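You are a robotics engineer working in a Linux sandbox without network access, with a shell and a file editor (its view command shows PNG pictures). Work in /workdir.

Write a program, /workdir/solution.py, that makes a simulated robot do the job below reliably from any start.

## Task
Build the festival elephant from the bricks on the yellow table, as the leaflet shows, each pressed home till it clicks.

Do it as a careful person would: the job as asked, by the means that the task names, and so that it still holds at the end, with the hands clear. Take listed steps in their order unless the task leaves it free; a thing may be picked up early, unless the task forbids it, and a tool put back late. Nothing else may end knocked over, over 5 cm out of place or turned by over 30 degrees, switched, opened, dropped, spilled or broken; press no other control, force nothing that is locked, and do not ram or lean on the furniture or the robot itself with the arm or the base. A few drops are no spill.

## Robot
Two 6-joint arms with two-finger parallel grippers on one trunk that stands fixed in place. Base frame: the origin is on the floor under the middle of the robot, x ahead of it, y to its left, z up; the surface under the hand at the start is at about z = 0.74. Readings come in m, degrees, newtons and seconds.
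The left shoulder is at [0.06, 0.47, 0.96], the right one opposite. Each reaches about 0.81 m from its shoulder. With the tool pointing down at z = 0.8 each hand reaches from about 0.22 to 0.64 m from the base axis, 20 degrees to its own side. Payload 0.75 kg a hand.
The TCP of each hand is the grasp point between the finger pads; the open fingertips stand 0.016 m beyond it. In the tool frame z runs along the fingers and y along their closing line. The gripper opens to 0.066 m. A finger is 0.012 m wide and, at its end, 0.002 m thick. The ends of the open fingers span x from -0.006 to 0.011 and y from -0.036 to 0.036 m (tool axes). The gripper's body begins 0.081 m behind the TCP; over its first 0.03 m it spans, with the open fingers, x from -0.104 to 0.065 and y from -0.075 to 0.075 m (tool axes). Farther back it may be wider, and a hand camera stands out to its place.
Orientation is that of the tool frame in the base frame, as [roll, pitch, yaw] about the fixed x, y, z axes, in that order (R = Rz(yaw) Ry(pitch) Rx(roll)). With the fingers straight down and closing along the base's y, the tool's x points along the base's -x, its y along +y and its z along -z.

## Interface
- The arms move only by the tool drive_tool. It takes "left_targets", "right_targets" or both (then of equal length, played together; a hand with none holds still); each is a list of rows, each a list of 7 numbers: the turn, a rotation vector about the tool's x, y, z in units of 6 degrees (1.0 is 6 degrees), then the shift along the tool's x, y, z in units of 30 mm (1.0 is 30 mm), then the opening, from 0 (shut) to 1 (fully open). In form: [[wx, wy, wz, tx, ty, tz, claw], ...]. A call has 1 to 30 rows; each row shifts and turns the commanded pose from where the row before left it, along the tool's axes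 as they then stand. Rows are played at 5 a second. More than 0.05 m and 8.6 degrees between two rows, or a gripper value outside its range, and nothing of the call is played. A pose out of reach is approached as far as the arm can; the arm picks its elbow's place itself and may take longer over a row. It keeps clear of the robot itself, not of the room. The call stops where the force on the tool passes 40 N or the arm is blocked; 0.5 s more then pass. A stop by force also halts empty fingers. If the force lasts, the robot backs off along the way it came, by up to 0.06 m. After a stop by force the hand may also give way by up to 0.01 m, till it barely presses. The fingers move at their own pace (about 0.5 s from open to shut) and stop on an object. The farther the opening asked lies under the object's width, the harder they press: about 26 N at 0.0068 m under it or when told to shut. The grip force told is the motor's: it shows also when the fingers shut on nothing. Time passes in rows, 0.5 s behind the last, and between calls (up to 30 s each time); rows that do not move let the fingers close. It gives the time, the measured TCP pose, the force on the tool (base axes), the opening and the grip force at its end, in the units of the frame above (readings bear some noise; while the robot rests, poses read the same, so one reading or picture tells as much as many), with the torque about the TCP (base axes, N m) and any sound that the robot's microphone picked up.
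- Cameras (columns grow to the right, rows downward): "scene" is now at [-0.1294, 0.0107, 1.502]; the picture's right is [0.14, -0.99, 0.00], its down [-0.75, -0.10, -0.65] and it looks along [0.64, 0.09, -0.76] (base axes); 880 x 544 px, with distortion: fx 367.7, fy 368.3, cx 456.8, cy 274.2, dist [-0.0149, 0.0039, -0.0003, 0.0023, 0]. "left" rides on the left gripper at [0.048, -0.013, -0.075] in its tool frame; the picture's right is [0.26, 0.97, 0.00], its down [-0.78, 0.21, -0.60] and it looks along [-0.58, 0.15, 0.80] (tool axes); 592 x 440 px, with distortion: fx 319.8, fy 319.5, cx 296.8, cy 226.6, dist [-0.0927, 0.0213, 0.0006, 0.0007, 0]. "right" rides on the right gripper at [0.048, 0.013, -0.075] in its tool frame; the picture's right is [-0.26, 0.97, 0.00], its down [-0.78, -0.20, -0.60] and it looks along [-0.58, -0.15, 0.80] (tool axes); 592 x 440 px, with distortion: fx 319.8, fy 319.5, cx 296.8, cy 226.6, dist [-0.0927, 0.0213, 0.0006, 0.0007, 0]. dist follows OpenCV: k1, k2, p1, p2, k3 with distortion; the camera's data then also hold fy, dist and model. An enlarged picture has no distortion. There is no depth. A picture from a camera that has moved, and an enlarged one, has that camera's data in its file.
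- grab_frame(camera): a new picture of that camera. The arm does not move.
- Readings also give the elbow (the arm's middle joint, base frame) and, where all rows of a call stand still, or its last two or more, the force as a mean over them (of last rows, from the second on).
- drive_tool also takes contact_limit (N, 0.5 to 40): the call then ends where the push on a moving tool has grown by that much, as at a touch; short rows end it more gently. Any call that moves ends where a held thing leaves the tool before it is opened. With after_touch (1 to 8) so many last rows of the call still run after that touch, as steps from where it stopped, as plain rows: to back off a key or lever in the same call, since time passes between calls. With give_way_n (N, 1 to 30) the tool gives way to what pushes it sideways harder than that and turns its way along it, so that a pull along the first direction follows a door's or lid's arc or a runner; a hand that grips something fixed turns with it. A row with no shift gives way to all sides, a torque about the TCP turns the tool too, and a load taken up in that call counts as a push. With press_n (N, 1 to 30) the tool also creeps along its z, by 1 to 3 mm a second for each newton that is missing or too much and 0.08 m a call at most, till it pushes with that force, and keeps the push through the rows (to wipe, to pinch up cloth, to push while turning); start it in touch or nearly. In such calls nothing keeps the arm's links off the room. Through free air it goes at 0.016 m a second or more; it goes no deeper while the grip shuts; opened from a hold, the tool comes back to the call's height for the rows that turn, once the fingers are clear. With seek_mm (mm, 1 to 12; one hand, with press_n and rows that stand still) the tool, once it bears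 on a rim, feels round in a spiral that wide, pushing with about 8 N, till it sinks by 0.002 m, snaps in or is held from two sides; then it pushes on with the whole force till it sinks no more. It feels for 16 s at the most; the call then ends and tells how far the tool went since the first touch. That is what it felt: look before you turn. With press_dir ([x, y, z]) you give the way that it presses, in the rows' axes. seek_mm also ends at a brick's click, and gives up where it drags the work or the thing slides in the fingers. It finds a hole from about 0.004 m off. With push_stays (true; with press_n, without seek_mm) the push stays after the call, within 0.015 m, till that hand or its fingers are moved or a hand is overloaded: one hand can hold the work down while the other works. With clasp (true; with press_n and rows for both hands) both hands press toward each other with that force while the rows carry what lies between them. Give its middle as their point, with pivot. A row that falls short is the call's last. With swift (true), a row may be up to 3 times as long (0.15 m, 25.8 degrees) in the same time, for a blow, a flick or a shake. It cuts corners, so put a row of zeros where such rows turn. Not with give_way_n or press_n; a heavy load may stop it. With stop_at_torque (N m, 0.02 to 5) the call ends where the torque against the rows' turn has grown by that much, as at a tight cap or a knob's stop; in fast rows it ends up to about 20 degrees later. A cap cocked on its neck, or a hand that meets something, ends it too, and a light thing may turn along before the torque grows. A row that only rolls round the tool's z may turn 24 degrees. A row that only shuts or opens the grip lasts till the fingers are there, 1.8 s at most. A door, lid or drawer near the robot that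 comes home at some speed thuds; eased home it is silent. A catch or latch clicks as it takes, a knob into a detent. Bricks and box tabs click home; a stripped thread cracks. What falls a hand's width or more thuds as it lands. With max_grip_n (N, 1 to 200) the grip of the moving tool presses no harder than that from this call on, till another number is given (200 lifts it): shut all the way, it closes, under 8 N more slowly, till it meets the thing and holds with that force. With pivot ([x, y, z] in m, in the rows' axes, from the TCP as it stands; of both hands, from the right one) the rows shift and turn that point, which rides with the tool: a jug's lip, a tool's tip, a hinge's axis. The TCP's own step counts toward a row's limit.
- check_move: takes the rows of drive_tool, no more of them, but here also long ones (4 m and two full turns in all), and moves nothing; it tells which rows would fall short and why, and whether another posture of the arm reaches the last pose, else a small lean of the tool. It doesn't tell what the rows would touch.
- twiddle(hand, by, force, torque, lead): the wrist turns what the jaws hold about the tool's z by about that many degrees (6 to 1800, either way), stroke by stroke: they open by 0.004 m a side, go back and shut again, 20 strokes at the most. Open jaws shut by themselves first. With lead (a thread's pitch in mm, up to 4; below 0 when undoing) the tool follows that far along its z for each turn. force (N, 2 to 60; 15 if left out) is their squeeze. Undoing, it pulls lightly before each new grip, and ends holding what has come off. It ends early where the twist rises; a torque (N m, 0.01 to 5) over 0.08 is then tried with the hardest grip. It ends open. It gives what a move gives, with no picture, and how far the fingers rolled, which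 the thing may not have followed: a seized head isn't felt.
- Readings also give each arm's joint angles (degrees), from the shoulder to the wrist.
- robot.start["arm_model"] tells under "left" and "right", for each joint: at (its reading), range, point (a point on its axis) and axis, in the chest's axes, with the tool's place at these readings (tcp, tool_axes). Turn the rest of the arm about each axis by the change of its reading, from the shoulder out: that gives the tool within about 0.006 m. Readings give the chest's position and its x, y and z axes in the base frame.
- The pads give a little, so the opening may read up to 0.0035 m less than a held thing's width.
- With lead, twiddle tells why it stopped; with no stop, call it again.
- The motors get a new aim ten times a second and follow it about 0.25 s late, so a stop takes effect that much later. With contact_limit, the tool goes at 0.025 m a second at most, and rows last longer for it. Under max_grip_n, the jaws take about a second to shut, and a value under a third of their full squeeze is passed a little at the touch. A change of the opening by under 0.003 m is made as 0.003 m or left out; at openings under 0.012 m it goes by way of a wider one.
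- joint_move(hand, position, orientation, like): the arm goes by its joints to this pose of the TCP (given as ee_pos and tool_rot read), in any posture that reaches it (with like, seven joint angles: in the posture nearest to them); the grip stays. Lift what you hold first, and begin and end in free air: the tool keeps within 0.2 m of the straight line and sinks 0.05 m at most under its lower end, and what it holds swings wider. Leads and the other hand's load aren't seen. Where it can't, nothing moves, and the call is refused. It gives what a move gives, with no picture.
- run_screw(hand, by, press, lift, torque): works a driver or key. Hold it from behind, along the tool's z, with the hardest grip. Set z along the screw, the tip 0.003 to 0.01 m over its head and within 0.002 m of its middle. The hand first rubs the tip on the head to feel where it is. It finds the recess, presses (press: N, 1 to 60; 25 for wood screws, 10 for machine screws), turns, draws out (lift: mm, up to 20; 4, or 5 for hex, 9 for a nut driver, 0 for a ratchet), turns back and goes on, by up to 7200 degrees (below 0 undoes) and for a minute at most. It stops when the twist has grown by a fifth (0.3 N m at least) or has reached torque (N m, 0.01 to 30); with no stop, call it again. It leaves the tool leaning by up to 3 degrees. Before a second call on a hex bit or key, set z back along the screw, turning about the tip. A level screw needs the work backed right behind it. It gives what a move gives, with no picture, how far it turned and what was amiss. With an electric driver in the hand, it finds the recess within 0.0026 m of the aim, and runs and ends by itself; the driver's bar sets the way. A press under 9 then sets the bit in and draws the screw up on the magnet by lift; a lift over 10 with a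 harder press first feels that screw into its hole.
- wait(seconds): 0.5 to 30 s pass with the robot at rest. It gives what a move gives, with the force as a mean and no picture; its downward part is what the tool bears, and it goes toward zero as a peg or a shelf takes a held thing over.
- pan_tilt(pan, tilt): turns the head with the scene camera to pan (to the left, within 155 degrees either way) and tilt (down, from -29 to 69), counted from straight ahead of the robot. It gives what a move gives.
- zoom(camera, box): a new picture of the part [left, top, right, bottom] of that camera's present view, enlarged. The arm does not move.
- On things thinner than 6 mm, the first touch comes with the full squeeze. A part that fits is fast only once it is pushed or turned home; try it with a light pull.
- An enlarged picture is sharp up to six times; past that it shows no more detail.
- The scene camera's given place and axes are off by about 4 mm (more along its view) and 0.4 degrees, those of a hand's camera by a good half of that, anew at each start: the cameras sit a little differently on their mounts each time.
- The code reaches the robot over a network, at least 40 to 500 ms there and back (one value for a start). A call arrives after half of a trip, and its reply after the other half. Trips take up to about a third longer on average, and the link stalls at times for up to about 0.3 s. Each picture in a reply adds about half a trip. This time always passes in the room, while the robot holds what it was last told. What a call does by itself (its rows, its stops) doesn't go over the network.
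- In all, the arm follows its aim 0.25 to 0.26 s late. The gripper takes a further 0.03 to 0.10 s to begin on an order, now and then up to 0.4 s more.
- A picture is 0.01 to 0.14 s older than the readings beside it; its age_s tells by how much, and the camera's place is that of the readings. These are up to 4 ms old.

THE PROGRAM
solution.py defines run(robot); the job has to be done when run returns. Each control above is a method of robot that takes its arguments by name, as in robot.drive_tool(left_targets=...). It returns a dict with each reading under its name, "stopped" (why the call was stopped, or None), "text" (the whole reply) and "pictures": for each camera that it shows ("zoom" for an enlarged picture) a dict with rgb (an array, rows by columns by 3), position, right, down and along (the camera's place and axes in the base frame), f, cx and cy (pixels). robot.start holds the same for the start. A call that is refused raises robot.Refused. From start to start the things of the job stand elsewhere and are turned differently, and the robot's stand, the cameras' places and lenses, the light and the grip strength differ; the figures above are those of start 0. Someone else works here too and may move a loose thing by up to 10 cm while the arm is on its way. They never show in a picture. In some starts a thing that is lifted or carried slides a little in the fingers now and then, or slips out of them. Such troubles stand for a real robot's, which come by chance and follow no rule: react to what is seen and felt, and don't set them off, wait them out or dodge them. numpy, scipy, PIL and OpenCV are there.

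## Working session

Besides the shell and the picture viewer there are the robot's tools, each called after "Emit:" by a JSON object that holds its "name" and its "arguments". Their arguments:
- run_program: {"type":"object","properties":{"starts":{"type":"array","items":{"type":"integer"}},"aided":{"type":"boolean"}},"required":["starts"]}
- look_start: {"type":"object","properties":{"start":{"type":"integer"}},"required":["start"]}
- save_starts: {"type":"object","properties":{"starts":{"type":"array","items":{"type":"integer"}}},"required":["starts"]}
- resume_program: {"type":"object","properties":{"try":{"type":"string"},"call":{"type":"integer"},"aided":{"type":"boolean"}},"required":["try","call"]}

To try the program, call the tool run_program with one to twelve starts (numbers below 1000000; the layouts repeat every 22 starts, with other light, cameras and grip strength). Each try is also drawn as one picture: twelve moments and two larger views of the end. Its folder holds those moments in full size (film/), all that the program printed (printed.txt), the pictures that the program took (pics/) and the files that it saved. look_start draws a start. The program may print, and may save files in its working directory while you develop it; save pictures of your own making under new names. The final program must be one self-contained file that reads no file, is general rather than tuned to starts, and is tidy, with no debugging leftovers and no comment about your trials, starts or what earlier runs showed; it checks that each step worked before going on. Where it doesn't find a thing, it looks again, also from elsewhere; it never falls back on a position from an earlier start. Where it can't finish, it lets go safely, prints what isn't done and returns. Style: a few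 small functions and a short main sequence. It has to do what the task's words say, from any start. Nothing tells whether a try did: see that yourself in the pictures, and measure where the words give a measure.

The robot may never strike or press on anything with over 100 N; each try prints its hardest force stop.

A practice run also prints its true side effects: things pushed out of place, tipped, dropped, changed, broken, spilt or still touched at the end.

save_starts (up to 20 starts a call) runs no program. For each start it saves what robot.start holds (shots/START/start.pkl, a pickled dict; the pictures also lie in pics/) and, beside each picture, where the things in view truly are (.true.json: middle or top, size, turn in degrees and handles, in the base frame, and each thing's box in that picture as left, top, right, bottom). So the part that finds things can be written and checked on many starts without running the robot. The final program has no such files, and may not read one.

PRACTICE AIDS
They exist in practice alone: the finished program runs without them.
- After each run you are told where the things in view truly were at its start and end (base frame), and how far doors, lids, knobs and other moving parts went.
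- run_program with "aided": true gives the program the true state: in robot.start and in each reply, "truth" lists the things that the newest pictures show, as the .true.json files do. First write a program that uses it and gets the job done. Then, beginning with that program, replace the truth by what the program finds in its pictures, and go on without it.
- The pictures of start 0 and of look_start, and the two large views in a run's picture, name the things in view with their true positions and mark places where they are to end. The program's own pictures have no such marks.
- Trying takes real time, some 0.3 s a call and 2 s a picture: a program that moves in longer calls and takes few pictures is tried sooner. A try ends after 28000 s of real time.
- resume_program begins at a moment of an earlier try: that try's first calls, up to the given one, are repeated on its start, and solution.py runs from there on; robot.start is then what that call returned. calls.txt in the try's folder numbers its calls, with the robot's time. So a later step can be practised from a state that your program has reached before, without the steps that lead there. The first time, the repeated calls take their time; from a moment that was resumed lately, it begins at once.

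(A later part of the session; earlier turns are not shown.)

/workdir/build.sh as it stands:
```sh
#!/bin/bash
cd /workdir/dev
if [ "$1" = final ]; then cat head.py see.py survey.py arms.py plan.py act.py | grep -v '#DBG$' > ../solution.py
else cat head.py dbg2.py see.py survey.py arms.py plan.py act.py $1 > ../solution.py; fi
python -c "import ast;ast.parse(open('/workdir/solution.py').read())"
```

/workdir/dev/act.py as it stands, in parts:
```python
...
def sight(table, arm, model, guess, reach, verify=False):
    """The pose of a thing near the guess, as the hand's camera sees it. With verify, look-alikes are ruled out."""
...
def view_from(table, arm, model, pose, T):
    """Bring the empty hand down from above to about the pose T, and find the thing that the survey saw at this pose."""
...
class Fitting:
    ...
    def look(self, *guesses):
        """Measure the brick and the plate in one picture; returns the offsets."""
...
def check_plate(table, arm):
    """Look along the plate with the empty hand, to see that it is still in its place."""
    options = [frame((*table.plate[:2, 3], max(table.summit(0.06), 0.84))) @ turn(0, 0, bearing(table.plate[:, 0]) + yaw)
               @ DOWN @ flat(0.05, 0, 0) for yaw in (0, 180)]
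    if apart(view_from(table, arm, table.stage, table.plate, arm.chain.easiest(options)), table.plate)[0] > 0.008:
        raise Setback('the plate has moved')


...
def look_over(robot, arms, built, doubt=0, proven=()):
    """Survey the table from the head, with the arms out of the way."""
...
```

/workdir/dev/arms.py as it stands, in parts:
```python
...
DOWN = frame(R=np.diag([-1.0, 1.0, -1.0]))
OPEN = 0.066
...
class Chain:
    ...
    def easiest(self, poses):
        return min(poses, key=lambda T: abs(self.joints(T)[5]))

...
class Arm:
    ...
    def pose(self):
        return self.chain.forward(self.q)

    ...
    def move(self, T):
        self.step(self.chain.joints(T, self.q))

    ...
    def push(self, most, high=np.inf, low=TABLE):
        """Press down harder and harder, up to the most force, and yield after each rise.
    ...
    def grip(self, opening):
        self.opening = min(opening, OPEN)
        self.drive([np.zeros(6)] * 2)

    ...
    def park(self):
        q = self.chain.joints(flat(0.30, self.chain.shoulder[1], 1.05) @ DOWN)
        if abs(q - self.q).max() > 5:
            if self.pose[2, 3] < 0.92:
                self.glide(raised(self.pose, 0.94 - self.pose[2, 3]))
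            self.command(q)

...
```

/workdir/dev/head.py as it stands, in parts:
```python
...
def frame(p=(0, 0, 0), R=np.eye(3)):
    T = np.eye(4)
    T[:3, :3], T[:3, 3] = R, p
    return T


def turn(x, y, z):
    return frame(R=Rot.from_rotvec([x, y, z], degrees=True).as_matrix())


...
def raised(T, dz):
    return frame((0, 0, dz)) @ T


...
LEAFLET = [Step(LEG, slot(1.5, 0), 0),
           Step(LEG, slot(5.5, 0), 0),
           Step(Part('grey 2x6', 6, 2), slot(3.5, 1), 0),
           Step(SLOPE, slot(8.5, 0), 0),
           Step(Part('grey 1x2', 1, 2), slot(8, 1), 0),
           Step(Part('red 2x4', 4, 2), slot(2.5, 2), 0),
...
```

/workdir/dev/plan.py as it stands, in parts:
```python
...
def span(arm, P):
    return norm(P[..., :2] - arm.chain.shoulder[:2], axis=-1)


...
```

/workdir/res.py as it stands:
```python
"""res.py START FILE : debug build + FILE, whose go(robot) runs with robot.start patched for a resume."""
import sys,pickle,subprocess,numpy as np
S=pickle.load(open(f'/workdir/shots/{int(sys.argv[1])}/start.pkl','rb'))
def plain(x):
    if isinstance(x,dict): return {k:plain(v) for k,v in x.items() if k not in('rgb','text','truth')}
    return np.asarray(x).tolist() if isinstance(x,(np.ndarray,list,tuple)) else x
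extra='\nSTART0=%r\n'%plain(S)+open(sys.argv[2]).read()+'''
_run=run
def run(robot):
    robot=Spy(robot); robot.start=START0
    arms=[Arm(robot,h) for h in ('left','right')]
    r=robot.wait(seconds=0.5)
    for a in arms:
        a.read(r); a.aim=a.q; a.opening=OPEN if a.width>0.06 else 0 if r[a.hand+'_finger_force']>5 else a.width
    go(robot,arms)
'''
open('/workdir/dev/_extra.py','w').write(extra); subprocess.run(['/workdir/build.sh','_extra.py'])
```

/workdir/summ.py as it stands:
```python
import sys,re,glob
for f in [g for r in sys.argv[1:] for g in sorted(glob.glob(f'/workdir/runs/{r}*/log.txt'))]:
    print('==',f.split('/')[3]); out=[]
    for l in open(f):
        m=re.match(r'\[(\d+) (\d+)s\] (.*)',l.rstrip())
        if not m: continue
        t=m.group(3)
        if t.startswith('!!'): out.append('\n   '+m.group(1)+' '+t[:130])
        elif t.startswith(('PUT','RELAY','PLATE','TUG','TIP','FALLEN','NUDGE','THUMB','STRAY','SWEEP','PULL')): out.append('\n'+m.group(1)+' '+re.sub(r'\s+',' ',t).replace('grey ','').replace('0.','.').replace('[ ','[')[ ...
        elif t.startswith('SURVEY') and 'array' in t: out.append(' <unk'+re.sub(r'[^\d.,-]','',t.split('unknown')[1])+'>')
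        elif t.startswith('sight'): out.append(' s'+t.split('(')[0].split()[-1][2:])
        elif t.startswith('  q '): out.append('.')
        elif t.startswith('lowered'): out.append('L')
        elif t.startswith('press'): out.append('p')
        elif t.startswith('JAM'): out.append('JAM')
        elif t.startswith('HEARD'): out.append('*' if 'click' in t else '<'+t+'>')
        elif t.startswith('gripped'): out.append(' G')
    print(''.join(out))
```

```bash
cd /workdir && tail -2 runs/069_start2202/calls.txt && tail -2 runs/069_start3320/calls.txt && cat > dev/probe_truth.py <<'EOF'
def run(robot):
    r = robot.grab_frame(camera='scene')
    t = r['truth']
    for k in (t if isinstance(t, list) else [t]):
        print(k)
EOF
cp dev/probe_truth.py solution.py; sed -n 1,140p keep/solution_final_a.py
```

```text
867 799.9 s zoom
868 800.0 s zoom
819 920.3 s zoom
820 920.7 s zoom
"""Builds the festival elephant from the loose bricks on the table.

Each round surveys the table from the head and does one thing: it draws the plate within reach, brings a brick
nearer, or puts on the next brick of the leaflet. A brick is lined up by the hand's camera and pressed till it clicks.
"""
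from collections import Counter, namedtuple
from contextlib import suppress
from copy import copy
from itertools import product

import cv2
import numpy as np
from numpy.linalg import inv, norm
from scipy.spatial import ConvexHull
from scipy.spatial.transform import Rotation as Rot

TABLE = 0.74
PITCH, HIGH, PLATE_H, LIP, GAP = 0.016, 0.0192, 0.0064, 0.0068, 0.0002
STUD, R_OUT, R_IN, R_TUBE, WALL = 0.0043, 0.00465, 0.0029, 0.0066, 0.0031


class Setback(Exception):
    """A step has not worked; the table has to be looked over again."""


# ---------------------------------------------------------------- poses

def frame(p=(0, 0, 0), R=np.eye(3)):
    T = np.eye(4)
    T[:3, :3], T[:3, 3] = R, p
    return T


def turn(x, y, z):
    return frame(R=Rot.from_rotvec([x, y, z], degrees=True).as_matrix())


def flat(x, y, z, yaw=0.0):
    return frame((x, y, z)) @ turn(0, 0, yaw)


def raised(T, dz):
    return frame((0, 0, dz)) @ T


def carry(T, P):
    return P @ T[:3, :3].T + T[:3, 3]


def twist(T):
    return np.r_[Rot.from_matrix(T[:3, :3]).as_rotvec(), T[:3, 3]]


def untwist(v):
    return frame(v[3:], Rot.from_rotvec(v[:3]).as_matrix())


def gap(A, B):
    """The turn and the shift from A to B, along the base's axes."""
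    return np.r_[Rot.from_matrix(B[:3, :3] @ A[:3, :3].T).as_rotvec(), (B - A)[:3, 3]]


def apart(A, B):
    v = twist(inv(A) @ B)
    return norm(v[3:]), np.degrees(norm(v[:3]))


def bearing(v):
    return np.degrees(np.arctan2(v[1], v[0]))


def wrap(angle):
    return (angle + 180) % 360 - 180


def hull(points):
    return np.unique(ConvexHull(points).equations.round(6), axis=0)


def box(xs, ys, zs):
    return np.array([(x, y, z) for x in xs for y in ys for z in zs])


def hidden(eye, P, solids, margin=0.0):
    """Which of the points lie behind one of the convex solids."""
    out = np.zeros(P.shape[:-1], bool)
    for H in solids:
        start = H[:, :3] @ eye + H[:, 3] - margin
        rate = (P - eye) @ H[:, :3].T
        t = -start / np.where(abs(rate) < 1e-12, 1e-12, rate)
        out |= np.where(rate < 0, t, 0).max(-1) < np.minimum(np.where(rate >= 0, t, 1).min(-1), 1)
    return out


# ---------------------------------------------------------------- bricks and leaflet

def circle(c, r, n):
    a = (np.arange(n) + 0.5) * 2 * np.pi / n
    d = np.c_[np.cos(a), np.sin(a), 0 * a]
    return np.c_[c + r * d, -d[:, 1], d[:, 0], 0 * a]


def segment(a, b):
    n = max(2, int(norm(b - a) / 0.0016))
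    t = np.linspace(0, 1, n + 2)[1:-1, None]
    return np.c_[a + t * (b - a), np.tile((b - a) / norm(b - a), (n, 1))]


def polygon(P):
    return np.vstack(list(map(segment, P, np.roll(P, 1, 0))))


class Part:
    """A brick: its studs, its corners and points with tangents along its edges. The origin is under its middle."""

    def __init__(self, name, nx, ny, form='box', high=HIGH):
        self.name, self.colour, self.form, self.top = name, name.split()[0], form, high + STUD
        self.upright, self.rest = self, np.eye(4)
        a, b = self.half = np.array([nx, ny]) * PITCH / 2 - GAP
        self.period = 360 if form == 'slope' else 90 if nx == ny else 180
        self.studs = np.array([[(i - (nx - 1) / 2) * PITCH, (j - (ny - 1) / 2) * PITCH, high + STUD]
                               for i in range(1 if form == 'slope' else nx) for j in range(ny)])
        if form == 'round':
            self.lines = np.vstack([circle((0, 0, z), a, 56) for z in (0, high)])
            self.corners, hollow = self.lines[::4, :3], [circle((0, 0, 0), a - 0.0023, 48)]
        else:
            side = [(-a, 0), (a, 0)] + ([(a, LIP), (0, high)] if form == 'slope' else [(a, high)]) + [(-a, high)]
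            u, v = (np.array([[x, y, z] for x, z in side]) for y in (-b, b))
            self.lines, self.corners = np.vstack([polygon(u), polygon(v), *map(segment, u, v)]), np.vstack([u, v])
            hollow = [circle(((i - nx / 2) * PITCH, 0, 0), R_TUBE, 24) for i in range(1, nx)]
            hollow.append(polygon(box((WALL - a, a - WALL), (WALL - b, b - WALL), (0,))[[0, 1, 3, 2]]))
        self.rings = np.vstack([circle(s, r, 12) for s in self.studs for r in (R_IN, R_OUT)] + hollow * (high == HIGH))
        points = np.vstack([self.corners] + [s + box((-0.004, 0.004), (-0.004, 0.004), (0,)) for s in self.studs])
        self.envelope = points[ConvexHull(points).vertices]
        self.model = Model([(self, np.eye(4))])

    def lookalikes(self, parts):
        """Those of the parts that may be taken for this one, each with its poses on the same studs."""
        for other in (p for p in parts if p.colour == self.colour):
            for yaw in range(90 * (other is self), other.period, 90):
```

Emit:
{"name": "resume_program", "arguments": {"try": "069_start2202", "call": 910, "aided": true}}

```text
refused: call: 1 to 868 in that try
```

```bash
cd /workdir && cp keep/solution_final_a.py solution.py; sed -n 1460,1614p solution.py; grep -n "LEAFLET\|STEPS" solution.py | head -20
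```

```text
def loosen(table, brick, arms, builder, avoid=False, depth=2):
    """Draw a brick that can't be lifted to a better place, or clear the way for that; tells whether a way was found."""
    way = not grasps(table, brick, arms) and tug_way(table, brick, arms)
    if not way:
        return False
    tug, lane = way
    if blocking := table.bricks_on(lane, brick):
        if depth and clear_away(table, blocking, arms, builder, lane | avoid, depth - 1):
            return True
        if not table.doubt:  # else the neighbours are nudged aside
            return False
    draw(table, brick.part.model, brick.pose, tug)
    return True


def clear_away(table, bricks, arms, builder, lane, depth=2):
    """One move that gets one of these bricks out of the lane; tells whether a way was found."""
    bricks = sorted(bricks, key=lambda b: min(span(arm, b.pose[:3, 3]) for arm in arms))

    def merit(P):
        return 0.3 * (abs(span(builder, P) - 0.39) > 0.14)

    return (any(relay(table, b, arms, builder, merit, grown(lane, 0.015)) for b in bricks)
            or any(loosen(table, b, arms, builder, lane, depth) for b in bricks))


def bring_plate(table, arms):
    """One move that gets the plate to a place that is handy for one arm."""
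    for arm, shift, lane in plate_ways(table, arms)[:30]:
        hold, blocking = plate_touch(table, arm, shift), table.bricks_on(lane)
        if hold is not None and not blocking:
            return draw(table, table.stage, table.plate, Tug(arm, hold, OPEN, False, shift))
        if hold is not None and clear_away(table, blocking, arms, arm, lane):
            return
    raise Setback('the plate cannot be brought within reach')


def bring_brick(table, arms, wanted, builder):
    """One move that gets one of these bricks nearer to being taken by the builder."""
    wanted = sorted(wanted, key=lambda b: span(builder, b.pose[:3, 3]))
    shared = np.maximum(*(span(arm, GRID) for arm in arms)) < 0.62

    def merit(P):
        return np.where(abs(span(builder, P) - 0.41) < 0.135, 0, np.inf)

    if not (any(relay(table, b, arms, builder, merit) for b in wanted)
            or any(loosen(table, b, arms, builder) for b in wanted)
            or clear_away(table, table.bricks_on(shared, wanted[0]), arms, builder, shared)):
        raise Setback(f'no way is found to take the {wanted[0].part.name}')


def look_over(robot, arms, built, doubt=0, proven=()):
    """Survey the table from the head, with the arms out of the way."""
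    for arm in arms:
        arm.park()
    table = Survey(overview(robot), built, doubt, proven)
    return table


def lookouts(table, arms):
    """Arms and poses that show the top of the work, what the head can't make out, and what is behind platform and work."""
    spots, (x, y) = [GRID[blob].mean(0) for blob in table.unknown], table.plate[:2, 3]
    arm, lean = arms[int(y < 0)], RANDOM.uniform(-22, 22, 2) * (table.doubt > 1)
    eye = raised(table.plate, max(table.summit(0) - TABLE, 0.07)) @ turn(*lean, 0) @ flat(0, 0, 0.15)
    yield arm, arm.chain.easiest([eye @ turn(0, 0, yaw) @ DOWN @ turn(0, 13, 0) @ frame(-arm.mount[:3, 3]) for yaw in (90, -90)])
    views = [(*P[:2], bearing(P - arms[int(P[1] < 0)].chain.shoulder)) for P in spots]
    views += [(0.22, side * out, side * 165) for out in (0.06, 0.33) for side in (1, -1)]
    views += [(x + 0.06, y - 0.03 * np.sign(y), 100 * np.sign(y))]
    views += [(0.28, side * out, side * 95) for out in (0.02, 0.25) for side in (1, -1)]
    for x, y, yaw in views:
        arm, whim = arms[int(y < 0)], RANDOM.uniform(-1, 1, 3) * min(table.doubt, 2)
        T = flat(x + 0.01 * whim[0], y + 0.02 * whim[1], 0.95, yaw - 15 * abs(whim[2]) * np.sign(y)) @ DOWN
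        if arm.chain.stretch(T) < 0.76:
            yield arm, arm.chain.within(T, 0.57)


def look_for(table, arms, part):
    """The bricks to deal with next: fallen ones, else those of this part. Where the head shows none, the hands search."""
    for arm, T in lookouts(table, arms):
        if part not in table.missing() or not table.doubt and any(b.part is part for b in table.bricks):
            break
        for each in arms:
            each.park()
        arm.command(arm.chain.joints(T))
        table.add(Survey(arm.look(), table.built, 0, table.proven, table).bricks)
        arm.park()
    fallen = [b for b in table.bricks if b.part.form == 'tumbled' or table.over_plate(b.pose[:3, 3]) or b.pose[2, 2] < 0.99]
    if found := fallen or [b for b in table.bricks if b.part is part]:
        return found
    raise Setback(f'the {part.name} is not to be seen')


def advance(table, arms):
    """Do the next thing that is needed; tells whether that put a brick on."""
    step = LEAFLET[table.built]
    seat = (table.plate @ step.slot)[:3, 3]
    builder, other = sorted(arms, key=lambda arm: span(arm, seat))
    suits = handy(table.plate[:3, 3], builder, other, 0.04)
    if not (suits or table.built and 0.28 < span(builder, seat) < 0.55 and seat[0] > 0.27):
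        bring_plate(table, arms)
        return False
    wanted = look_for(table, arms, step.part)
    if way := direct_way(table, step, wanted, builder):
        if not table.over_plate(way[0].pose[:3, 3]):
            check_plate(table, builder)
        put_on(table, step, *way)
    else:
        bring_brick(table, arms, wanted, builder)
    return bool(way)


def recover(arms):
    """Let go and lift the hands off the table."""
    for arm in arms:
        with suppress(Setback, arm.robot.Refused):
            if arm.pose[2, 3] < 0.95:
                arm.let_go(arm.width + 0.001)
                arm.glide(raised(arm.pose, 0.06))
                arm.grip(OPEN)


def build(robot, arms):
    """Work on till all bricks are on or nothing helps any more; returns how many are on."""
    built, setbacks, moves, proven = 0, 0, 0, []
    while built < len(LEAFLET) and setbacks < 14 and moves < 30:
        try:
            if advance(look_over(robot, arms, built, setbacks, proven), arms):
                built, setbacks, moves = built + 1, 0, 0
            moves += 1
        except Exception as why:
            print(f'Looking again: {why}')
            setbacks += 1
            proven = proven if setbacks % 5 else []  # a hand may be wrong too
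            recover(arms)
    return built


def report(robot, arms, built):
    """Take the hands away, compare the work with the leaflet and print what isn't done."""
    faults = [f'the {step.part.name} is not on' for step in LEAFLET[built:]]
    try:
        table = look_over(robot, arms, built)
        if table.fit.quality < 0.6:
            faults.append('the model does not look as the leaflet shows')
    except (Setback, robot.Refused) as why:
        faults.append(f'the last check, as {why}')
    print('Not done: ' + '; '.join(faults) if faults else 'The elephant is built.')


def run(robot):
    arms = [Arm(robot, hand) for hand in ('left', 'right')]
    robot.pan_tilt(pan=0, tilt=52)
    report(robot, arms, build(robot, arms))
203:LEAFLET = [Step(LEG, slot(1.5, 0), 0),
214:STAGES = [Model([(PLATE, np.eye(4))] + [s[:2] for s in LEAFLET[:n]]) for n in range(len(LEAFLET) + 1)]
697:        return self.head.missing() if self.head else Counter(step.part for step in LEAFLET[self.built:])
1556:    step = LEAFLET[table.built]
1586:    while built < len(LEAFLET) and setbacks < 14 and moves < 30:
1601:    faults = [f'the {step.part.name} is not on' for step in LEAFLET[built:]]
```

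```bash
cd /workdir && sed -n 185,216p solution.py; cp dev/probe_truth.py solution.py
```

```text
            S = studs[abs(studs[:, 2] - z) < 1e-4, :2]
            for level in (z - 0.0003, z - STUD / 2):
                i = np.flatnonzero(ok & ((P[:, 2] < level) != (eye[2] < level)))
                Q = P[i, :2] + (eye - P[i])[:, :2] * ((level - P[i, 2]) / (eye[2] - P[i, 2]))[:, None]
                ok[i] = (((Q[:, None] - S) ** 2).sum(-1) > (R_OUT + 0.0003) ** 2).all(1)
        return ok

    def bulk(self, T):
        return [carry(T @ S, p.envelope) for p, S in self.placed]


def slot(column, level, yaw=0):
    return flat((column - 4.5) * PITCH, 0, PLATE_H + level * HIGH, yaw)


PLATE = Part('green plate', 10, 6, high=PLATE_H)
LEG, SLOPE = Part('grey 2x2', 2, 2), Part('grey slope', 2, 2, 'slope')
Step = namedtuple('Step', 'part slot away')  # away: the free side along the plate, where a neighbour abuts
LEAFLET = [Step(LEG, slot(1.5, 0), 0),
           Step(LEG, slot(5.5, 0), 0),
           Step(Part('grey 2x6', 6, 2), slot(3.5, 1), 0),
           Step(SLOPE, slot(8.5, 0), 0),
           Step(Part('grey 1x2', 1, 2), slot(8, 1), 0),
           Step(Part('red 2x4', 4, 2), slot(2.5, 2), 0),
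           Step(Part('grey 2x4', 4, 2), slot(6.5, 2), 1),
           Step(Part('pink 2x4', 4, 2), slot(5.5, 3, 90), 0),
           Step(SLOPE, slot(7.5, 3), 1),
           Step(Part('blue 2x2', 2, 2), slot(2.5, 3), 0),
           Step(Part('orange round', 2, 2, 'round'), slot(2.5, 4), 0)]
STAGES = [Model([(PLATE, np.eye(4))] + [s[:2] for s in LEAFLET[:n]]) for n in range(len(LEAFLET) + 1)]
```

Emit:
{"name": "resume_program", "arguments": {"try": "069_start2202", "call": 868, "aided": true}}

```text
start 2202: the program ran to its end; ended at 800 s after 1 calls; force stops 0; side effects: none; picture: runs/074_start2202/film.png
truly, at the start (base frame, m): green base plate middle [0.439, -0.247, 0.745], turned -105.0 degrees; grey two-by-two brick middle [0.599, 0.141, 0.752], turned 63.0 degrees; grey two-by-two brick middle [0.577, -0.164, 0.752], turned -54.0 degrees; grey two-by-six brick middle [0.474, 0.311, 0.752], turned 111.0 degrees; grey two-by-two sloped brick middle [0.569, 0.246, 0.752], turned -70.0 degrees; grey one-by-two brick middle [0.359, 0.421, 0.752], turned -140.0 degrees; red two-by-four brick middle [0.497, -0.056, 0.752], turned -106.0 degrees; grey two-by-four brick middle [0.474, 0.073, 0.752], turned -173.0 degrees; pink two-by-four brick middle [0.347, 0.184, 0.752], turned -22.0 degrees; grey two-by-two sloped brick middle [0.389, 0.022, 0.752], turned -11.0 degrees; blue two-by-two brick middle [0.624, 0.255, 0.752], turned 79.0 degrees; orange round brick middle [0.548, 0.055, 0.752], turned -28.0 degrees
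truly, at the end (base frame, m): green base plate middle [0.435, -0.247, 0.745], turned -106.0 degrees; grey two-by-two brick middle [0.439, -0.232, 0.758], turned 74.0 degrees; grey two-by-two brick middle [0.422, -0.293, 0.758], turned -16.0 degrees; grey two-by-six brick middle [0.43, -0.262, 0.777], turned 74.0 degrees; grey two-by-two sloped brick middle [0.448, -0.201, 0.816], turned 74.0 degrees; grey one-by-two brick middle [0.45, -0.193, 0.777], turned 164.0 degrees; red two-by-four brick middle [0.426, -0.278, 0.796], turned -106.0 degrees; grey two-by-four brick middle [0.443, -0.216, 0.797], turned 74.0 degrees; pink two-by-four brick middle [0.439, -0.232, 0.816], turned 164.0 degrees; grey two-by-two sloped brick middle [0.452, -0.185, 0.758], turned 74.0 degrees; blue two-by-two brick middle [0.426, -0.278, 0.816], turned 74.0 degrees; orange round brick middle [0.426, -0.278, 0.835], turned -16.0 degrees
{'name': 'green base plate', 'centre': [0.435, -0.247, 0.745], 'size': [0.16, 0.096, 0.011], 'yaw': -106.0, 'tilt': 0, 'foot_top_z': [0.74, 0.751]}
{'name': 'grey two-by-two brick', 'centre': [0.439, -0.232, 0.758], 'size': [0.032, 0.032, 0.023], 'yaw': 74.0, 'tilt': 0, 'foot_top_z': [0.746, 0.77]}
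{'name': 'grey two-by-two brick', 'centre': [0.422, -0.293, 0.758], 'size': [0.032, 0.032, 0.023], 'yaw': -16.0, 'tilt': 0, 'foot_top_z': [0.746, 0.77]}
{'name': 'grey two-by-six brick', 'centre': [0.43, -0.262, 0.777], 'size': [0.096, 0.032, 0.023], 'yaw': 74.0, 'tilt': 0, 'foot_top_z': [0.766, 0.789]}
{'name': 'grey two-by-two sloped brick', 'centre': [0.448, -0.201, 0.816], 'size': [0.032, 0.032, 0.023], 'yaw': 74.0, 'tilt': 1, 'foot_top_z': [0.804, 0.828]}
{'name': 'grey one-by-two brick', 'centre': [0.45, -0.193, 0.777], 'size': [0.032, 0.016, 0.023], 'yaw': 164.0, 'tilt': 0, 'foot_top_z': [0.766, 0.789]}
{'name': 'red two-by-four brick', 'centre': [0.426, -0.278, 0.796], 'size': [0.064, 0.032, 0.023], 'yaw': -106.0, 'tilt': 0, 'foot_top_z': [0.785, 0.808]}
{'name': 'grey two-by-four brick', 'centre': [0.443, -0.216, 0.797], 'size': [0.064, 0.032, 0.023], 'yaw': 74.0, 'tilt': 0, 'foot_top_z': [0.785, 0.808]}
{'name': 'pink two-by-four brick', 'centre': [0.439, -0.232, 0.816], 'size': [0.064, 0.032, 0.023], 'yaw': 164.0, 'tilt': 0, 'foot_top_z': [0.804, 0.828]}
{'name': 'grey two-by-two sloped brick', 'centre': [0.452, -0.185, 0.758], 'size': [0.032, 0.032, 0.023], 'yaw': 74.0, 'tilt': 0, 'foot_top_z': [0.746, 0.77]}
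{'name': 'blue two-by-two brick', 'centre': [0.426, -0.278, 0.816], 'size': [0.032, 0.032, 0.023], 'yaw': 74.0, 'tilt': 0, 'foot_top_z': [0.804, 0.828]}
{'name': 'orange round brick', 'centre': [0.426, -0.278, 0.835], 'size': [0.032, 0.032, 0.023], 'yaw': -16.0, 'tilt': 0, 'foot_top_z': [0.823, 0.847]}
```

Emit:
{"name": "save_starts", "arguments": {"starts": [2202,3320,2204]}}

```text
shots/2202: start.pkl, pics/000_scene.true.json, pics/000_right.true.json, pics/000_left.true.json
shots/3320: start.pkl, pics/000_scene.true.json, pics/000_right.true.json, pics/000_left.true.json
shots/2204: start.pkl, pics/000_scene.true.json, pics/000_right.true.json, pics/000_left.true.json
```

```bash
cd /workdir && cp keep/solution_final_a.py solution.py
```

```text
(no output)
```

```bash
cd /workdir && sed -n 770,850p solution.py; sed -n 1000,1110p solution.py
```

```text
class Chain:
    """The kinematics of one arm, in degrees and in the base frame. Its bias: six joint offsets (radians) and a shift."""

    def __init__(self, start, hand):
        m = start['arm_model'][hand]
        chest = frame(start['chest position'], np.array(start['chest axes']).T)
        self.at, self.range = np.array(m['at'])[JOINTS], np.array(m['range'])[JOINTS]
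        self.points = carry(chest, np.array(m['point'])[JOINTS])
        self.axes = np.array(m['axis'])[JOINTS] @ chest[:3, :3].T
        self.axes /= norm(self.axes, axis=1, keepdims=True)
        self.tool = chest @ frame(m['tcp'], Rot.from_matrix(np.array(m['tool_axes']).T).as_matrix())
        self.wrist, self.bias = carry(inv(self.tool), self.points[4]), np.zeros(9)

    @property
    def shoulder(self):
        return self.points[1] + self.bias[6:]

    def links(self, q):
        T, angles = [frame(self.bias[6:])], np.radians(q - self.at) + self.bias[:6]
        for p, R in zip(self.points, Rot.from_rotvec(self.axes * angles[:, None]).as_matrix()):
            T.append(T[-1] @ frame(p - R @ p, R))
        return np.array(T[1:])

    def forward(self, q):
        return self.links(q)[-1] @ self.tool

    def jacobian(self, q):
        """The tool's turn and shift for a radian of each joint."""
        L = self.links(q)
        axes = np.einsum('nij,nj->ni', L[:, :3, :3], self.axes)
        points = np.einsum('nij,nj->ni', L[:, :3, :3], self.points) + L[:, :3, 3]
        return np.c_[axes, np.cross(axes, (L[-1] @ self.tool)[:3, 3] - points)].T

    def stretch(self, T):
        return norm(carry(T, self.wrist) - self.shoulder)

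    def within(self, T, stretch):
        out = carry(T, self.wrist) - self.shoulder
        return frame(out * min(0, stretch / norm(out) - 1)) @ T

    def joints(self, T, q=None):
        """The joint angles for the pose, or for one as near to it as the arm's length allows."""
        T = self.within(T, 0.595)
        if q is None:
            out = carry(T, self.wrist) - self.shoulder
            q = np.array([-bearing(out), 25, 60, 0, 70, wrap(bearing(T[:, 1]) - 90 - bearing(out))])
        for _ in range(30):
            step = np.degrees(np.linalg.lstsq(self.jacobian(q), gap(self.forward(q), T), rcond=1e-3)[0])
            q = q + step * min(1, 20 / (abs(step).max() + 1e-9))
            if abs(step).max() < 1e-3:
                break
        return np.r_[q[:5], wrap(q[5])]

    def easiest(self, poses):
        return min(poses, key=lambda T: abs(self.joints(T)[5]))

    def reaches(self, T, stretch=0.572, bend=15):
        """Whether the pose is reached with at most this stretch of the arm and at least this bend of the wrist."""
        if not 0.2 < self.stretch(T) < stretch:
            return False
        q = self.joints(T)
        return (abs(q - self.range.mean(1)) < np.ptp(self.range, axis=1) / 2 - (5, 1.5, 5, 100, 5, 15)).all() and q[4] > bend


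def finger_solids(tool, width):
    return [hull(carry(tool, np.vstack([box((-0.008, 0.008), (width / 2 - 0.001, width / 2 + 0.004), (0.018,)),
                                        box((-0.024, 0.024), (width / 2 - 0.001, width / 2 + 0.036), (-0.062,))]) * (1, s, 1)))
            for s in (-1, 1)]


def hand_points(width):
    """Points on the fingers and points on the rest of the hand, in the tool's frame."""
    fingers = [box(np.array([-1, 0, 1]) * (0.006 + 0.018 * t), np.array([-1, 1]) * (width / 2 + 0.002 + 0.021 * t),
                   (0.018 - 0.068 * t,)) for t in np.linspace(0, 1.3, 12)]
    body = [box((-0.025, 0.025), np.linspace(-0.076, 0.076, 7), (-0.077, -0.1)),
            box((0.04, 0.062), (-0.025, 0, 0.025), (-0.065, -0.085)),
            box((-0.108, -0.085, -0.06), (-0.022, 0, 0.022), (-0.087, -0.11)),
            box((-0.035, 0.035), (-0.03, 0, 0.03), (-0.13, -0.16, -0.2))]
    return np.vstack(fingers), np.vstack(body)

        pic = self.robot.grab_frame(camera=self.hand)['pictures'][self.hand]
        told = camera(pic) @ inv(self.mount)
        self.q = self.motors.joints(told, self.q)
        return View(pic, finger_solids(self.pose, self.width), self.pose @ inv(told))


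# ---------------------------------------------------------------- planning

Grasp = namedtuple('Grasp', 'cost arm hold width roll')  # hold: the tool's pose in the brick's frame
Tug = namedtuple('Tug', 'arm hold opening shut shift')  # shut: whether the fingers close on the thing
TILTS = (0, 10, -10, 20, -20, 30, -30, -37)
SHIFTS = list(product((0, PITCH, -PITCH), (0, 0.006)))  # of a grasp: along the brick, and up to clear the plate
SPARE = 0.016  # by which the fingers stand wider than a brick as they come down


def pinch(part, x, up, yaw, tilt):
    """The tool's pose on a brick, with the fingertips at its walls, tilted about their closing line."""
    height = max(part.top - 0.01, 0.009) + max(up, 0.0035 * abs(np.sin(np.radians(tilt))))
    return flat(x, 0, height, yaw) @ DOWN @ turn(0, tilt, 0) @ flat(0, 0, -0.012)


def tilt_of(T):
    return np.degrees(np.arcsin(np.clip(T[2, 0], -1, 1)))


def leaning(T):
    """The bearing to which the hand leans; for an upright hand, that of its camera."""
    return bearing(T[:, 0]) + 180 * (tilt_of(T) > 3)


def backed(T, by):
    return T @ flat(0, 0, -by)


def righting(part, hold):
    """How a brick in this hold is to be laid, with the cost: a tumbled one is rolled as far upright as the hand can lean."""
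    up = part.rest[:3, 2]
    axis = np.cross(up if up[2] > -0.99 else -hold[:3, 2], (0, 0, 1))
    for angle in range(90, 44 if part.top > 0.03 else 79, -5) if norm(axis) > 0.1 else ():
        roll = turn(*axis / norm(axis) * angle) @ flat(0, 0, -part.top / 2)
        roll = raised(roll, -carry(roll, part.envelope)[:, 2].min())
        if carry(roll @ hold, hand_points(OPEN)[1])[:, 2].min() > 0.012:
            return (90 - angle) / 15, roll
    return 6 * (part.form == 'tumbled'), np.eye(4)


def grasps(table, brick, arms, tilts=TILTS, shifts=SHIFTS):
    """The ways in which the brick can be taken, the easiest first."""
    part, solids, found = brick.part, table.obstacles(brick), []
    for yaw, tilt, (x, up) in product(range(0, 360, 90), tilts + (38, -48) * (part.form == 'tumbled'), shifts):
        hold, width = pinch(part, x, up, yaw, tilt), 2 * part.half[int(yaw % 180 == 0)]
        on_slope = part.upright.form == 'slope' and abs(part.rest[:3, 0] @ hold[:3, 1]) > 0.5
        if width > 0.04 or on_slope or abs(x) > part.half[0] - 0.007 and x:
            continue
        T, (cost, roll) = brick.pose @ hold, righting(part, hold)
        room = min(clearance(T, width + SPARE, solids), clearance(backed(T, 0.06), OPEN, solids))
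        cost += abs(tilt_of(T)) / 40 + abs(x) / 0.03 + up / 0.002 + 100 * max(0, 0.012 - room) + (width < 0.02) / 2
        found += [Grasp(cost + abs(arm.chain.joints(T)[5]) / 400 + table.whim(), arm, hold, width, roll)
                  for arm in arms if room > 0 and arm.chain.reaches(T)]
    return sorted(found, key=lambda grasp: grasp.cost)


def direct_way(table, step, bricks, arm):
    """One of the bricks, a grasp and a pose on the plate with which the step is done in one carry; or None."""
    ways = []
    for brick in (b for b in bricks if b.part is step.part and b.pose[2, 2] > 0.99):
        for grasp, yaw in product(grasps(table, brick, [arm], (0,), [(0, 0.0015)]), range(0, 360, step.part.period)):
            seat = step.slot @ turn(0, 0, yaw)
            T, (shift, angle) = table.plate @ seat @ grasp.hold, apart(brick.pose, table.plate @ seat)
            if abs((table.plate @ step.slot)[:3, 1] @ T[:3, 1]) > 0.9 and arm.chain.reaches(T, 0.568):
                ways.append((grasp.cost + abs(arm.chain.joints(T)[5]) / 200 + angle * (shift < 0.008), brick, grasp, seat))
    return min(ways, key=lambda way: way[0])[1:] if ways else None


def span(arm, P):
    return norm(P[..., :2] - arm.chain.shoulder[:2], axis=-1)


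def well_turned(part, place, builder):
    """Whether the builder can go on from there: with a slope either way round, with a tumbled brick by rolling it."""
    across = abs(np.sin(np.radians(bearing(place[:, 0]) - bearing(place[:3, 3] - builder.chain.shoulder))))
    if part.form == 'tumbled':  # the wrist rolls best to the side
        return place[2, 2] < 0.99 or (across < 0.6 if abs(part.rest[1, 2]) > 0.5 else across > 0.8)
    return part.period < 360 or across > 0.47


def relay_way(table, brick, arms, builder, merit, avoid=False):
    """A grasp and a free place to lay the brick. Merit rates points of the table; it is infinite where they won't do."""
    spacing, solids = table.spacing(brick, avoid), table.obstacles(brick)
    points, room = GRID[::8, ::8].reshape(-1, 3), spacing[::8, ::8].ravel()
    away = norm(points - brick.pose[:3, 3], axis=1)
    ample = norm(brick.part.half) + (0.11 if brick.part.form == 'tumbled' else 0.035)
    cost = merit(points) + away + 20 * np.maximum(0, ample - room)
    usable = np.isfinite(cost) & (room > brick.part.half.min() + 0.02) & (points[:, 0] > 0.265) & (away > 0.02)
    rim, ways = brick.part.model.points[::4], []
    for grasp in grasps(table, brick, arms)[:24]:
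        hold = grasp.roll @ grasp.hold
        near = np.flatnonzero(usable & (span(grasp.arm, points) < 0.57 + 0.2 * norm(hold[:2, 2])))
        for i, yaw in product(near[np.argsort(cost[near])][:150], (0, 30, -30, 60, -60, 90, -90)):
            heading = bearing(points[i] - grasp.arm.chain.shoulder) + yaw
            place = flat(*points[i], heading - leaning(hold) + 180) @ grasp.roll
            T = place @ grasp.hold
            if (well_turned(brick.part, place, builder) and grasp.arm.chain.stretch(T) < 0.572
                    and spacing[cell(carry(place, rim))].min() > 0.022
                    and clearance(T, grasp.width + SPARE, solids) > 0.01 and grasp.arm.chain.reaches(T)):
                ways.append((grasp.cost + cost[i], grasp, place))
                break
    return min(ways, key=lambda way: way[0])[1:] if ways else None


def sweep(bodies, shift, margin):
```

```bash
cd /workdir && ls dev; grep -n "DBG" dev/arms.py dev/act.py | cut -c1-200 | head -50; cat dev/ed.py; cat dev/summ.py | head -40; ls *.py
```

```text
_extra.py
act.py
arm.py
arm2.py
arms.py
bak10
bak11
bak12
bak5
bak6
bak7
bak8
bak9
base0.py
dbg.py
dbg2.py
e1.py
e10.py
e11.py
e2.py
e3.py
e3lib.py
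e4.py
e5.py
e6.py
e60.py
e61.py
e62.py
e63.py
e64.py
e7.py
e70.py
e71.py
e72.py
e73.py
e74.py
e75.py
e76.py
e77.py
e8.py
e9.py
ed.py
err17.pkl
head.py
keep.pkl
kin.py
leaf.pkl
plan.py
plot.py
probe_listen.py
probe_truth.py
r1.py
r10.py
r11.py
r12.py
r13.py
r14.py
r15.py
r2.py
r3.py
r4.py
r5.py
r6.py
r7.py
r7a.py
r8.py
r8x.py
r9.py
replay.py
see.py
sights.pkl
sim.py
sim2.py
sol_v1_debug.py
survey.py
t1.py
t10.py
t11.py
t12.py
t13.py
t14.py
t15.py
t2.py
t20.py
t21.py
t22.py
t23.py
t3.py
t30.py
t31.py
t4.py
t40.py
t41.py
t42.py
t43.py
t44.py
t45.py
t46.py
t47.py
t5.py
t50.py
t51.py
t52.py
t53.py
t54.py
t55.py
t56.py
t57.py
t58.py
t59.py
t6.py
t60.py
t61.py
t62.py
t63.py
t64.py
t65.py
t66.py
t7.py
t70.py
t71.py
t72.py
t73.py
t74.py
t8.py
t80.py
t81.py
t82.py
t83.py
t84.py
t85.py
t86.py
t87.py
t88.py
t89.py
t9.py
t90.py
t91.py
util.py
vis.py
vis0.py
vis1.py
dev/arms.py:146:        log('  bias', np.degrees(self.chain.bias[:6]).round(1), (self.chain.bias[6:] * 1000).round(1)) if len(self.equations) % 6 == 3 else 0  #DBG
dev/arms.py:214:            log('press', force, self.force, '%.1f' % ((self.pose[2, 3] - low) * 1000))  #DBG
dev/arms.py:235:            log('JAM', self.width)  #DBG
dev/act.py:15:    if fit.quality < 0.62: dump('sight', view, guess, model.main.name)  #DBG
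dev/act.py:16:    log('sight', model.main.name, round(fit.quality, 2), tw(gapT(guess, fit.pose)))  #DBG
dev/act.py:20:    if verify and other.lead > -12: log('   rival', other.part.name, round(other.lead))  #DBG
dev/act.py:51:        log('gripped', arm.width, tw(gapT(brick.pose, B)))  #DBG
dev/act.py:58:            log('off', tw(inv(B @ hold) @ arm.pose))  #DBG
dev/act.py:79:        self.q = fit.quality  #DBG
dev/act.py:81:            dump('held', view, guess, self.part.name)  #DBG
dev/act.py:105:        log('laid', tw(inv(T) @ arm.pose), arm.force)  #DBG
dev/act.py:135:            log('plate', round(fit.quality, 2), tw(gapT(self.plate, fit.pose)))  #DBG
dev/act.py:136:            dump('plate', view, self.plate, self.load.table.built)  #DBG
dev/act.py:138:        log('first', tw(gapT(self.plate @ self.seat, fit.pose @ self.seat))) if self.quality == 1 else 0  #DBG
dev/act.py:140:        log('  q %.2f %.2f' % (self.load.q, fit.quality), tw(inv(self.plate @ self.seat) @ self.arm.pose @ self.load.held), 'H', tw(self.load.grasp.hold @ self.load.held), 'F', self.arm
dev/act.py:183:        log('lowered')  #DBG
dev/act.py:218:        log('seat', round(fit.quality, 2), tw(inv(self.plate @ self.seat) @ fit.pose))  #DBG
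dev/act.py:225:        log('THUMB', part.name)  #DBG
dev/act.py:274:    log('set', tw(gapT(T, arm.pose)), arm.force)  #DBG
dev/act.py:275:    arm.look() if EXTRA else 0  #DBG
dev/act.py:278:        log('shut', arm.width)  #DBG
dev/act.py:279:        arm.look() if EXTRA else 0  #DBG
dev/act.py:281:    log('slid', tw(gapT(frame(tug.shift) @ T, arm.pose)), arm.force)  #DBG
dev/act.py:282:    arm.look() if EXTRA else 0  #DBG
dev/act.py:294:        log('RELAY', brick.part.name, brick.pose[:2, 3], 'roll %d' % apart(way[0].roll, np.eye(4))[1], way[0].arm.hand, 't%d' % round(tilt_of(way[0].hold)), way[1][:2, 3])  #DBG
dev/act.py:310:    log('TUG', brick.part.name, brick.pose[:2, 3], tug.arm.hand, 't%d' % round(tilt_of(tug.hold)), 'yaw %d' % bearing(tug.hold[:, 0]), tug.shut, tug.shift[:2])  #DBG
dev/act.py:331:            log('PLATE', arm.hand, table.plate[:2, 3], 't%d' % round(tilt_of(hold)), shift[:2])  #DBG
dev/act.py:357:    log('SURVEY', built, 'plate q %.2f' % table.fit.quality, table.plate[:2, 3], len(table.bricks), [(b.part.name, b.part.rest[:3, 2].round(), tw(b.pose)) for b in table.bricks if b.par
dev/act.py:387:        log('SWEEP', arm.hand, T[:2, 3], [(b.part.name, b.pose[:3, 3]) for b in table.bricks if b.part.upright is part])  #DBG
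dev/act.py:408:        log('PUT', table.built, step.part.name, way[1].arm.hand, way[0].pose[:2, 3])  #DBG
dev/act.py:435:            log('!!', why, '' if isinstance(why, (Setback, robot.Refused)) else __import__('traceback').format_exc())  #DBG
dev/act.py:447:        log('FINAL', [round(float(quality(table.view, table.stage, table.fit.pose, k)), 2) for k in range(built + 1)])  #DBG
dev/act.py:456:    robot = Spy(robot)  #DBG
def sub(f,a,b):
    s=open(f).read(); assert s.count(a)==1,(f,a,s.count(a)); open(f,'w').write(s.replace(a,b))
def between(f,a,b,new):
    s=open(f).read(); assert s.count(a)==1,(f,a,s.count(a)); i=s.index(a); j=s.index(b,i+1) if b else len(s); open(f,'w').write(s[:i]+new+s[j:])
mont.py
res.py
solution.py
summ.pycat: dev/summ.py: No such file or directory
```

```bash
cd /workdir && cat > dev/r16.py <<'EOF'
def firm(table, arm, step):
    holds = [step.slot @ frame(step.part.studs.mean(0) + (0, 0, 0.018)) @ turn(0, 0, yaw) @ DOWN for yaw in (0, 180)]
    hold = inv(table.plate) @ arm.chain.easiest([table.plate @ H for H in holds])
    plate = view_from(table, arm, table.stage, table.plate, raised(table.plate @ hold, 0.06))
    arm.move(raised(plate @ hold, 0.035))
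    plate = sight(table, arm, table.stage, plate, 0.02)
    T = plate @ hold
    arm.grip(0.014)
    arm.move(raised(T, 0.012))
    arm.move(T)
    arm.look()
    arm.click = np.inf
    with suppress(Setback):
        for f in arm.push(35, -1):
            print(step.part.name, f, arm.force, round(arm.pose[2, 3] - T[2, 3], 4), 'click' if arm.click < np.inf else '')
    arm.move(raised(T, 0.035))
    arm.grip(OPEN)
    print(step.part.name, 'CLICK' if arm.click < np.inf else 'silent')

def go(robot, arms):
    table = look_over(robot, arms, 11, 2)
    arm = min(arms, key=lambda a: span(a, table.plate[:3, 3]))
    with suppress(Setback):
        check_plate(table, arm)
    for step in (LEAFLET[8], LEAFLET[7], LEAFLET[10]):
        firm(table, arm, step)
    arm.park()
    print([l for l in open('log.txt') if 'HEARD' in l])
EOF
python res.py 2202 dev/r16.py
```

```text
(no output)
```

Emit:
{"name": "resume_program", "arguments": {"try": "069_start2202", "call": 868}}

```text
start 2202: the program ran to its end; ended at 859 s after 66 calls; force stops 2, the hardest at 46 N; side effects: none; picture: runs/076_start2202/film.png
truly, at the start (base frame, m): green base plate middle [0.439, -0.247, 0.745], turned -105.0 degrees; grey two-by-two brick middle [0.599, 0.141, 0.752], turned 63.0 degrees; grey two-by-two brick middle [0.577, -0.164, 0.752], turned -54.0 degrees; grey two-by-six brick middle [0.474, 0.311, 0.752], turned 111.0 degrees; grey two-by-two sloped brick middle [0.569, 0.246, 0.752], turned -70.0 degrees; grey one-by-two brick middle [0.359, 0.421, 0.752], turned -140.0 degrees; red two-by-four brick middle [0.497, -0.056, 0.752], turned -106.0 degrees; grey two-by-four brick middle [0.474, 0.073, 0.752], turned -173.0 degrees; pink two-by-four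 brick middle [0.347, 0.184, 0.752], turned -22.0 degrees; grey two-by-two sloped brick middle [0.389, 0.022, 0.752], turned -11.0 degrees; blue two-by-two brick middle [0.624, 0.255, 0.752], turned 79.0 degrees; orange round brick middle [0.548, 0.055, 0.752], turned -28.0 degrees
truly, at the end (base frame, m): green base plate middle [0.435, -0.247, 0.745], turned -106.0 degrees; grey two-by-two brick middle [0.439, -0.232, 0.758], turned 74.0 degrees; grey two-by-two brick middle [0.422, -0.293, 0.758], turned -16.0 degrees; grey two-by-six brick middle [0.43, -0.262, 0.777], turned 74.0 degrees; grey two-by-two sloped brick middle [0.448, -0.201, 0.816], turned 74.0 degrees; grey one-by-two brick middle [0.45, -0.193, 0.777], turned 164.0 degrees; red two-by-four brick middle [0.426, -0.278, 0.796], turned -106.0 degrees; grey two-by-four brick middle [0.443, -0.216, 0.797], turned 74.0 degrees; pink two-by-four brick middle [0.439, -0.232, 0.816], turned 164.0 degrees; grey two-by-two sloped brick middle [0.452, -0.185, 0.758], turned 74.0 degrees; blue two-by-two brick middle [0.426, -0.278, 0.816], turned 74.0 degrees; orange round brick middle [0.426, -0.278, 0.835], turned -16.0 degrees
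grey slope 7 [ 0.6 -0.9  4.8] -0.007 
grey slope 13 [ 0.   0.4 12.4] -0.0072 
grey slope 19 [ 1.6  1.9 18.1] -0.0073 
grey slope 25 [-0.3  1.7 27.4] -0.0075 
grey slope 31 [ 1.   1.2 32.9] -0.0077 
grey slope 37 [ 1.6  2.4 32.7] -0.0077 
grey slope silent
pink 2x4 7 [-1.1 -0.4  6.5] -0.0068 
pink 2x4 13 [-0.5 -0.2 11.4] -0.0069 
pink 2x4 19 [ 0.  -1.1 21.2] -0.007 
pink 2x4 25 [ 0.5  0.  23.9] -0.0071 
pink 2x4 31 [ 0.6 -0.6 29.4] -0.0072 
pink 2x4 silent
orange round 7 [0.3 0.6 0.1] -0.006 
orange round 13 [ 1.  -0.6  8. ] -0.0072 
orange round 19 [ 0.9  0.4 16.9] -0.0074 
orange round 25 [ 1.9  0.6 20.8] -0.0075 
orange round 31 [ 2.3  0.5 23.6] -0.0075 
orange round 37 [ 3.3  2.6 30.7] -0.0077 
orange round 43 [ 3.2  1.8 34.9] -0.0076 
orange round silent
[]
```

```bash
cd /workdir && python res.py 3320 dev/r16.py
```

```text
(no output)
```

Emit:
{"name": "resume_program", "arguments": {"try": "069_start3320", "call": 820}}

```text
start 3320: the program ran to its end; ended at 985 s after 59 calls; force stops 1, the hardest at 41 N; side effects: none; picture: runs/077_start3320/film.png
truly, at the start (base frame, m): green base plate middle [0.473, 0.049, 0.745], turned -176.0 degrees; grey two-by-two brick middle [0.54, 0.295, 0.752], turned 50.0 degrees; grey two-by-two brick middle [0.467, -0.061, 0.752], turned 8.0 degrees; grey two-by-six brick middle [0.606, -0.092, 0.752], turned -160.0 degrees; grey two-by-two sloped brick middle [0.242, 0.166, 0.752], turned 18.0 degrees; grey one-by-two brick middle [0.62, 0.034, 0.752], turned -110.0 degrees; red two-by-four brick middle [0.588, -0.242, 0.752], turned -46.0 degrees; grey two-by-four brick middle [0.451, -0.371, 0.752], turned -104.0 degrees; pink two-by-four brick middle [0.342, -0.004, 0.752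], turned 92.0 degrees; grey two-by-two sloped brick middle [0.508, 0.191, 0.752], turned -45.0 degrees; blue two-by-two brick middle [0.439, 0.273, 0.752], turned -158.0 degrees; orange round brick middle [0.268, -0.092, 0.752], turned 52.0 degrees
truly, at the end (base frame, m): green base plate middle [0.41, 0.194, 0.745], turned -176.0 degrees; grey two-by-two brick middle [0.362, 0.191, 0.758], turned 94.0 degrees; grey two-by-two brick middle [0.426, 0.195, 0.758], turned 94.0 degrees; grey two-by-six brick middle [0.394, 0.193, 0.777], turned 4.0 degrees; red two-by-four brick middle [0.378, 0.192, 0.797], turned -176.0 degrees; pink two-by-four brick middle [0.426, 0.195, 0.816], turned 94.0 degrees; grey two-by-two sloped brick middle [0.458, 0.198, 0.816], turned 4.0 degrees; blue two-by-two brick middle [0.378, 0.192, 0.816], turned -86.0 degrees; orange round brick middle [0.378, 0.192, 0.835], turned 94.0 degrees
grey slope 7 [-0.3 -0.3 15.7] 0.0024 
grey slope 13 [ 0.8 -1.3 20.8] 0.0024 
grey slope 19 [ 1.4 -1.1 23. ] 0.0023 
grey slope 25 [ 3.5 -1.9 34. ] 0.0023 
grey slope silent
pink 2x4 7 [-2.7  1.9 15.1] 0.002 
pink 2x4 13 [-1.1  2.3 22.2] 0.002 
pink 2x4 19 [-0.4 -0.3 23.7] 0.0019 
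pink 2x4 silent
orange round 7 [-3.3  0.3 16.5] 0.0019 
orange round 13 [-1.4  0.1 18.2] 0.0019 
orange round 19 [ 0.6 -0.4 27.1] 0.0019 
orange round silent
[]
```

```bash
cd /workdir && cp keep/solution_final_a.py solution.py
```

```text
(no output)
```

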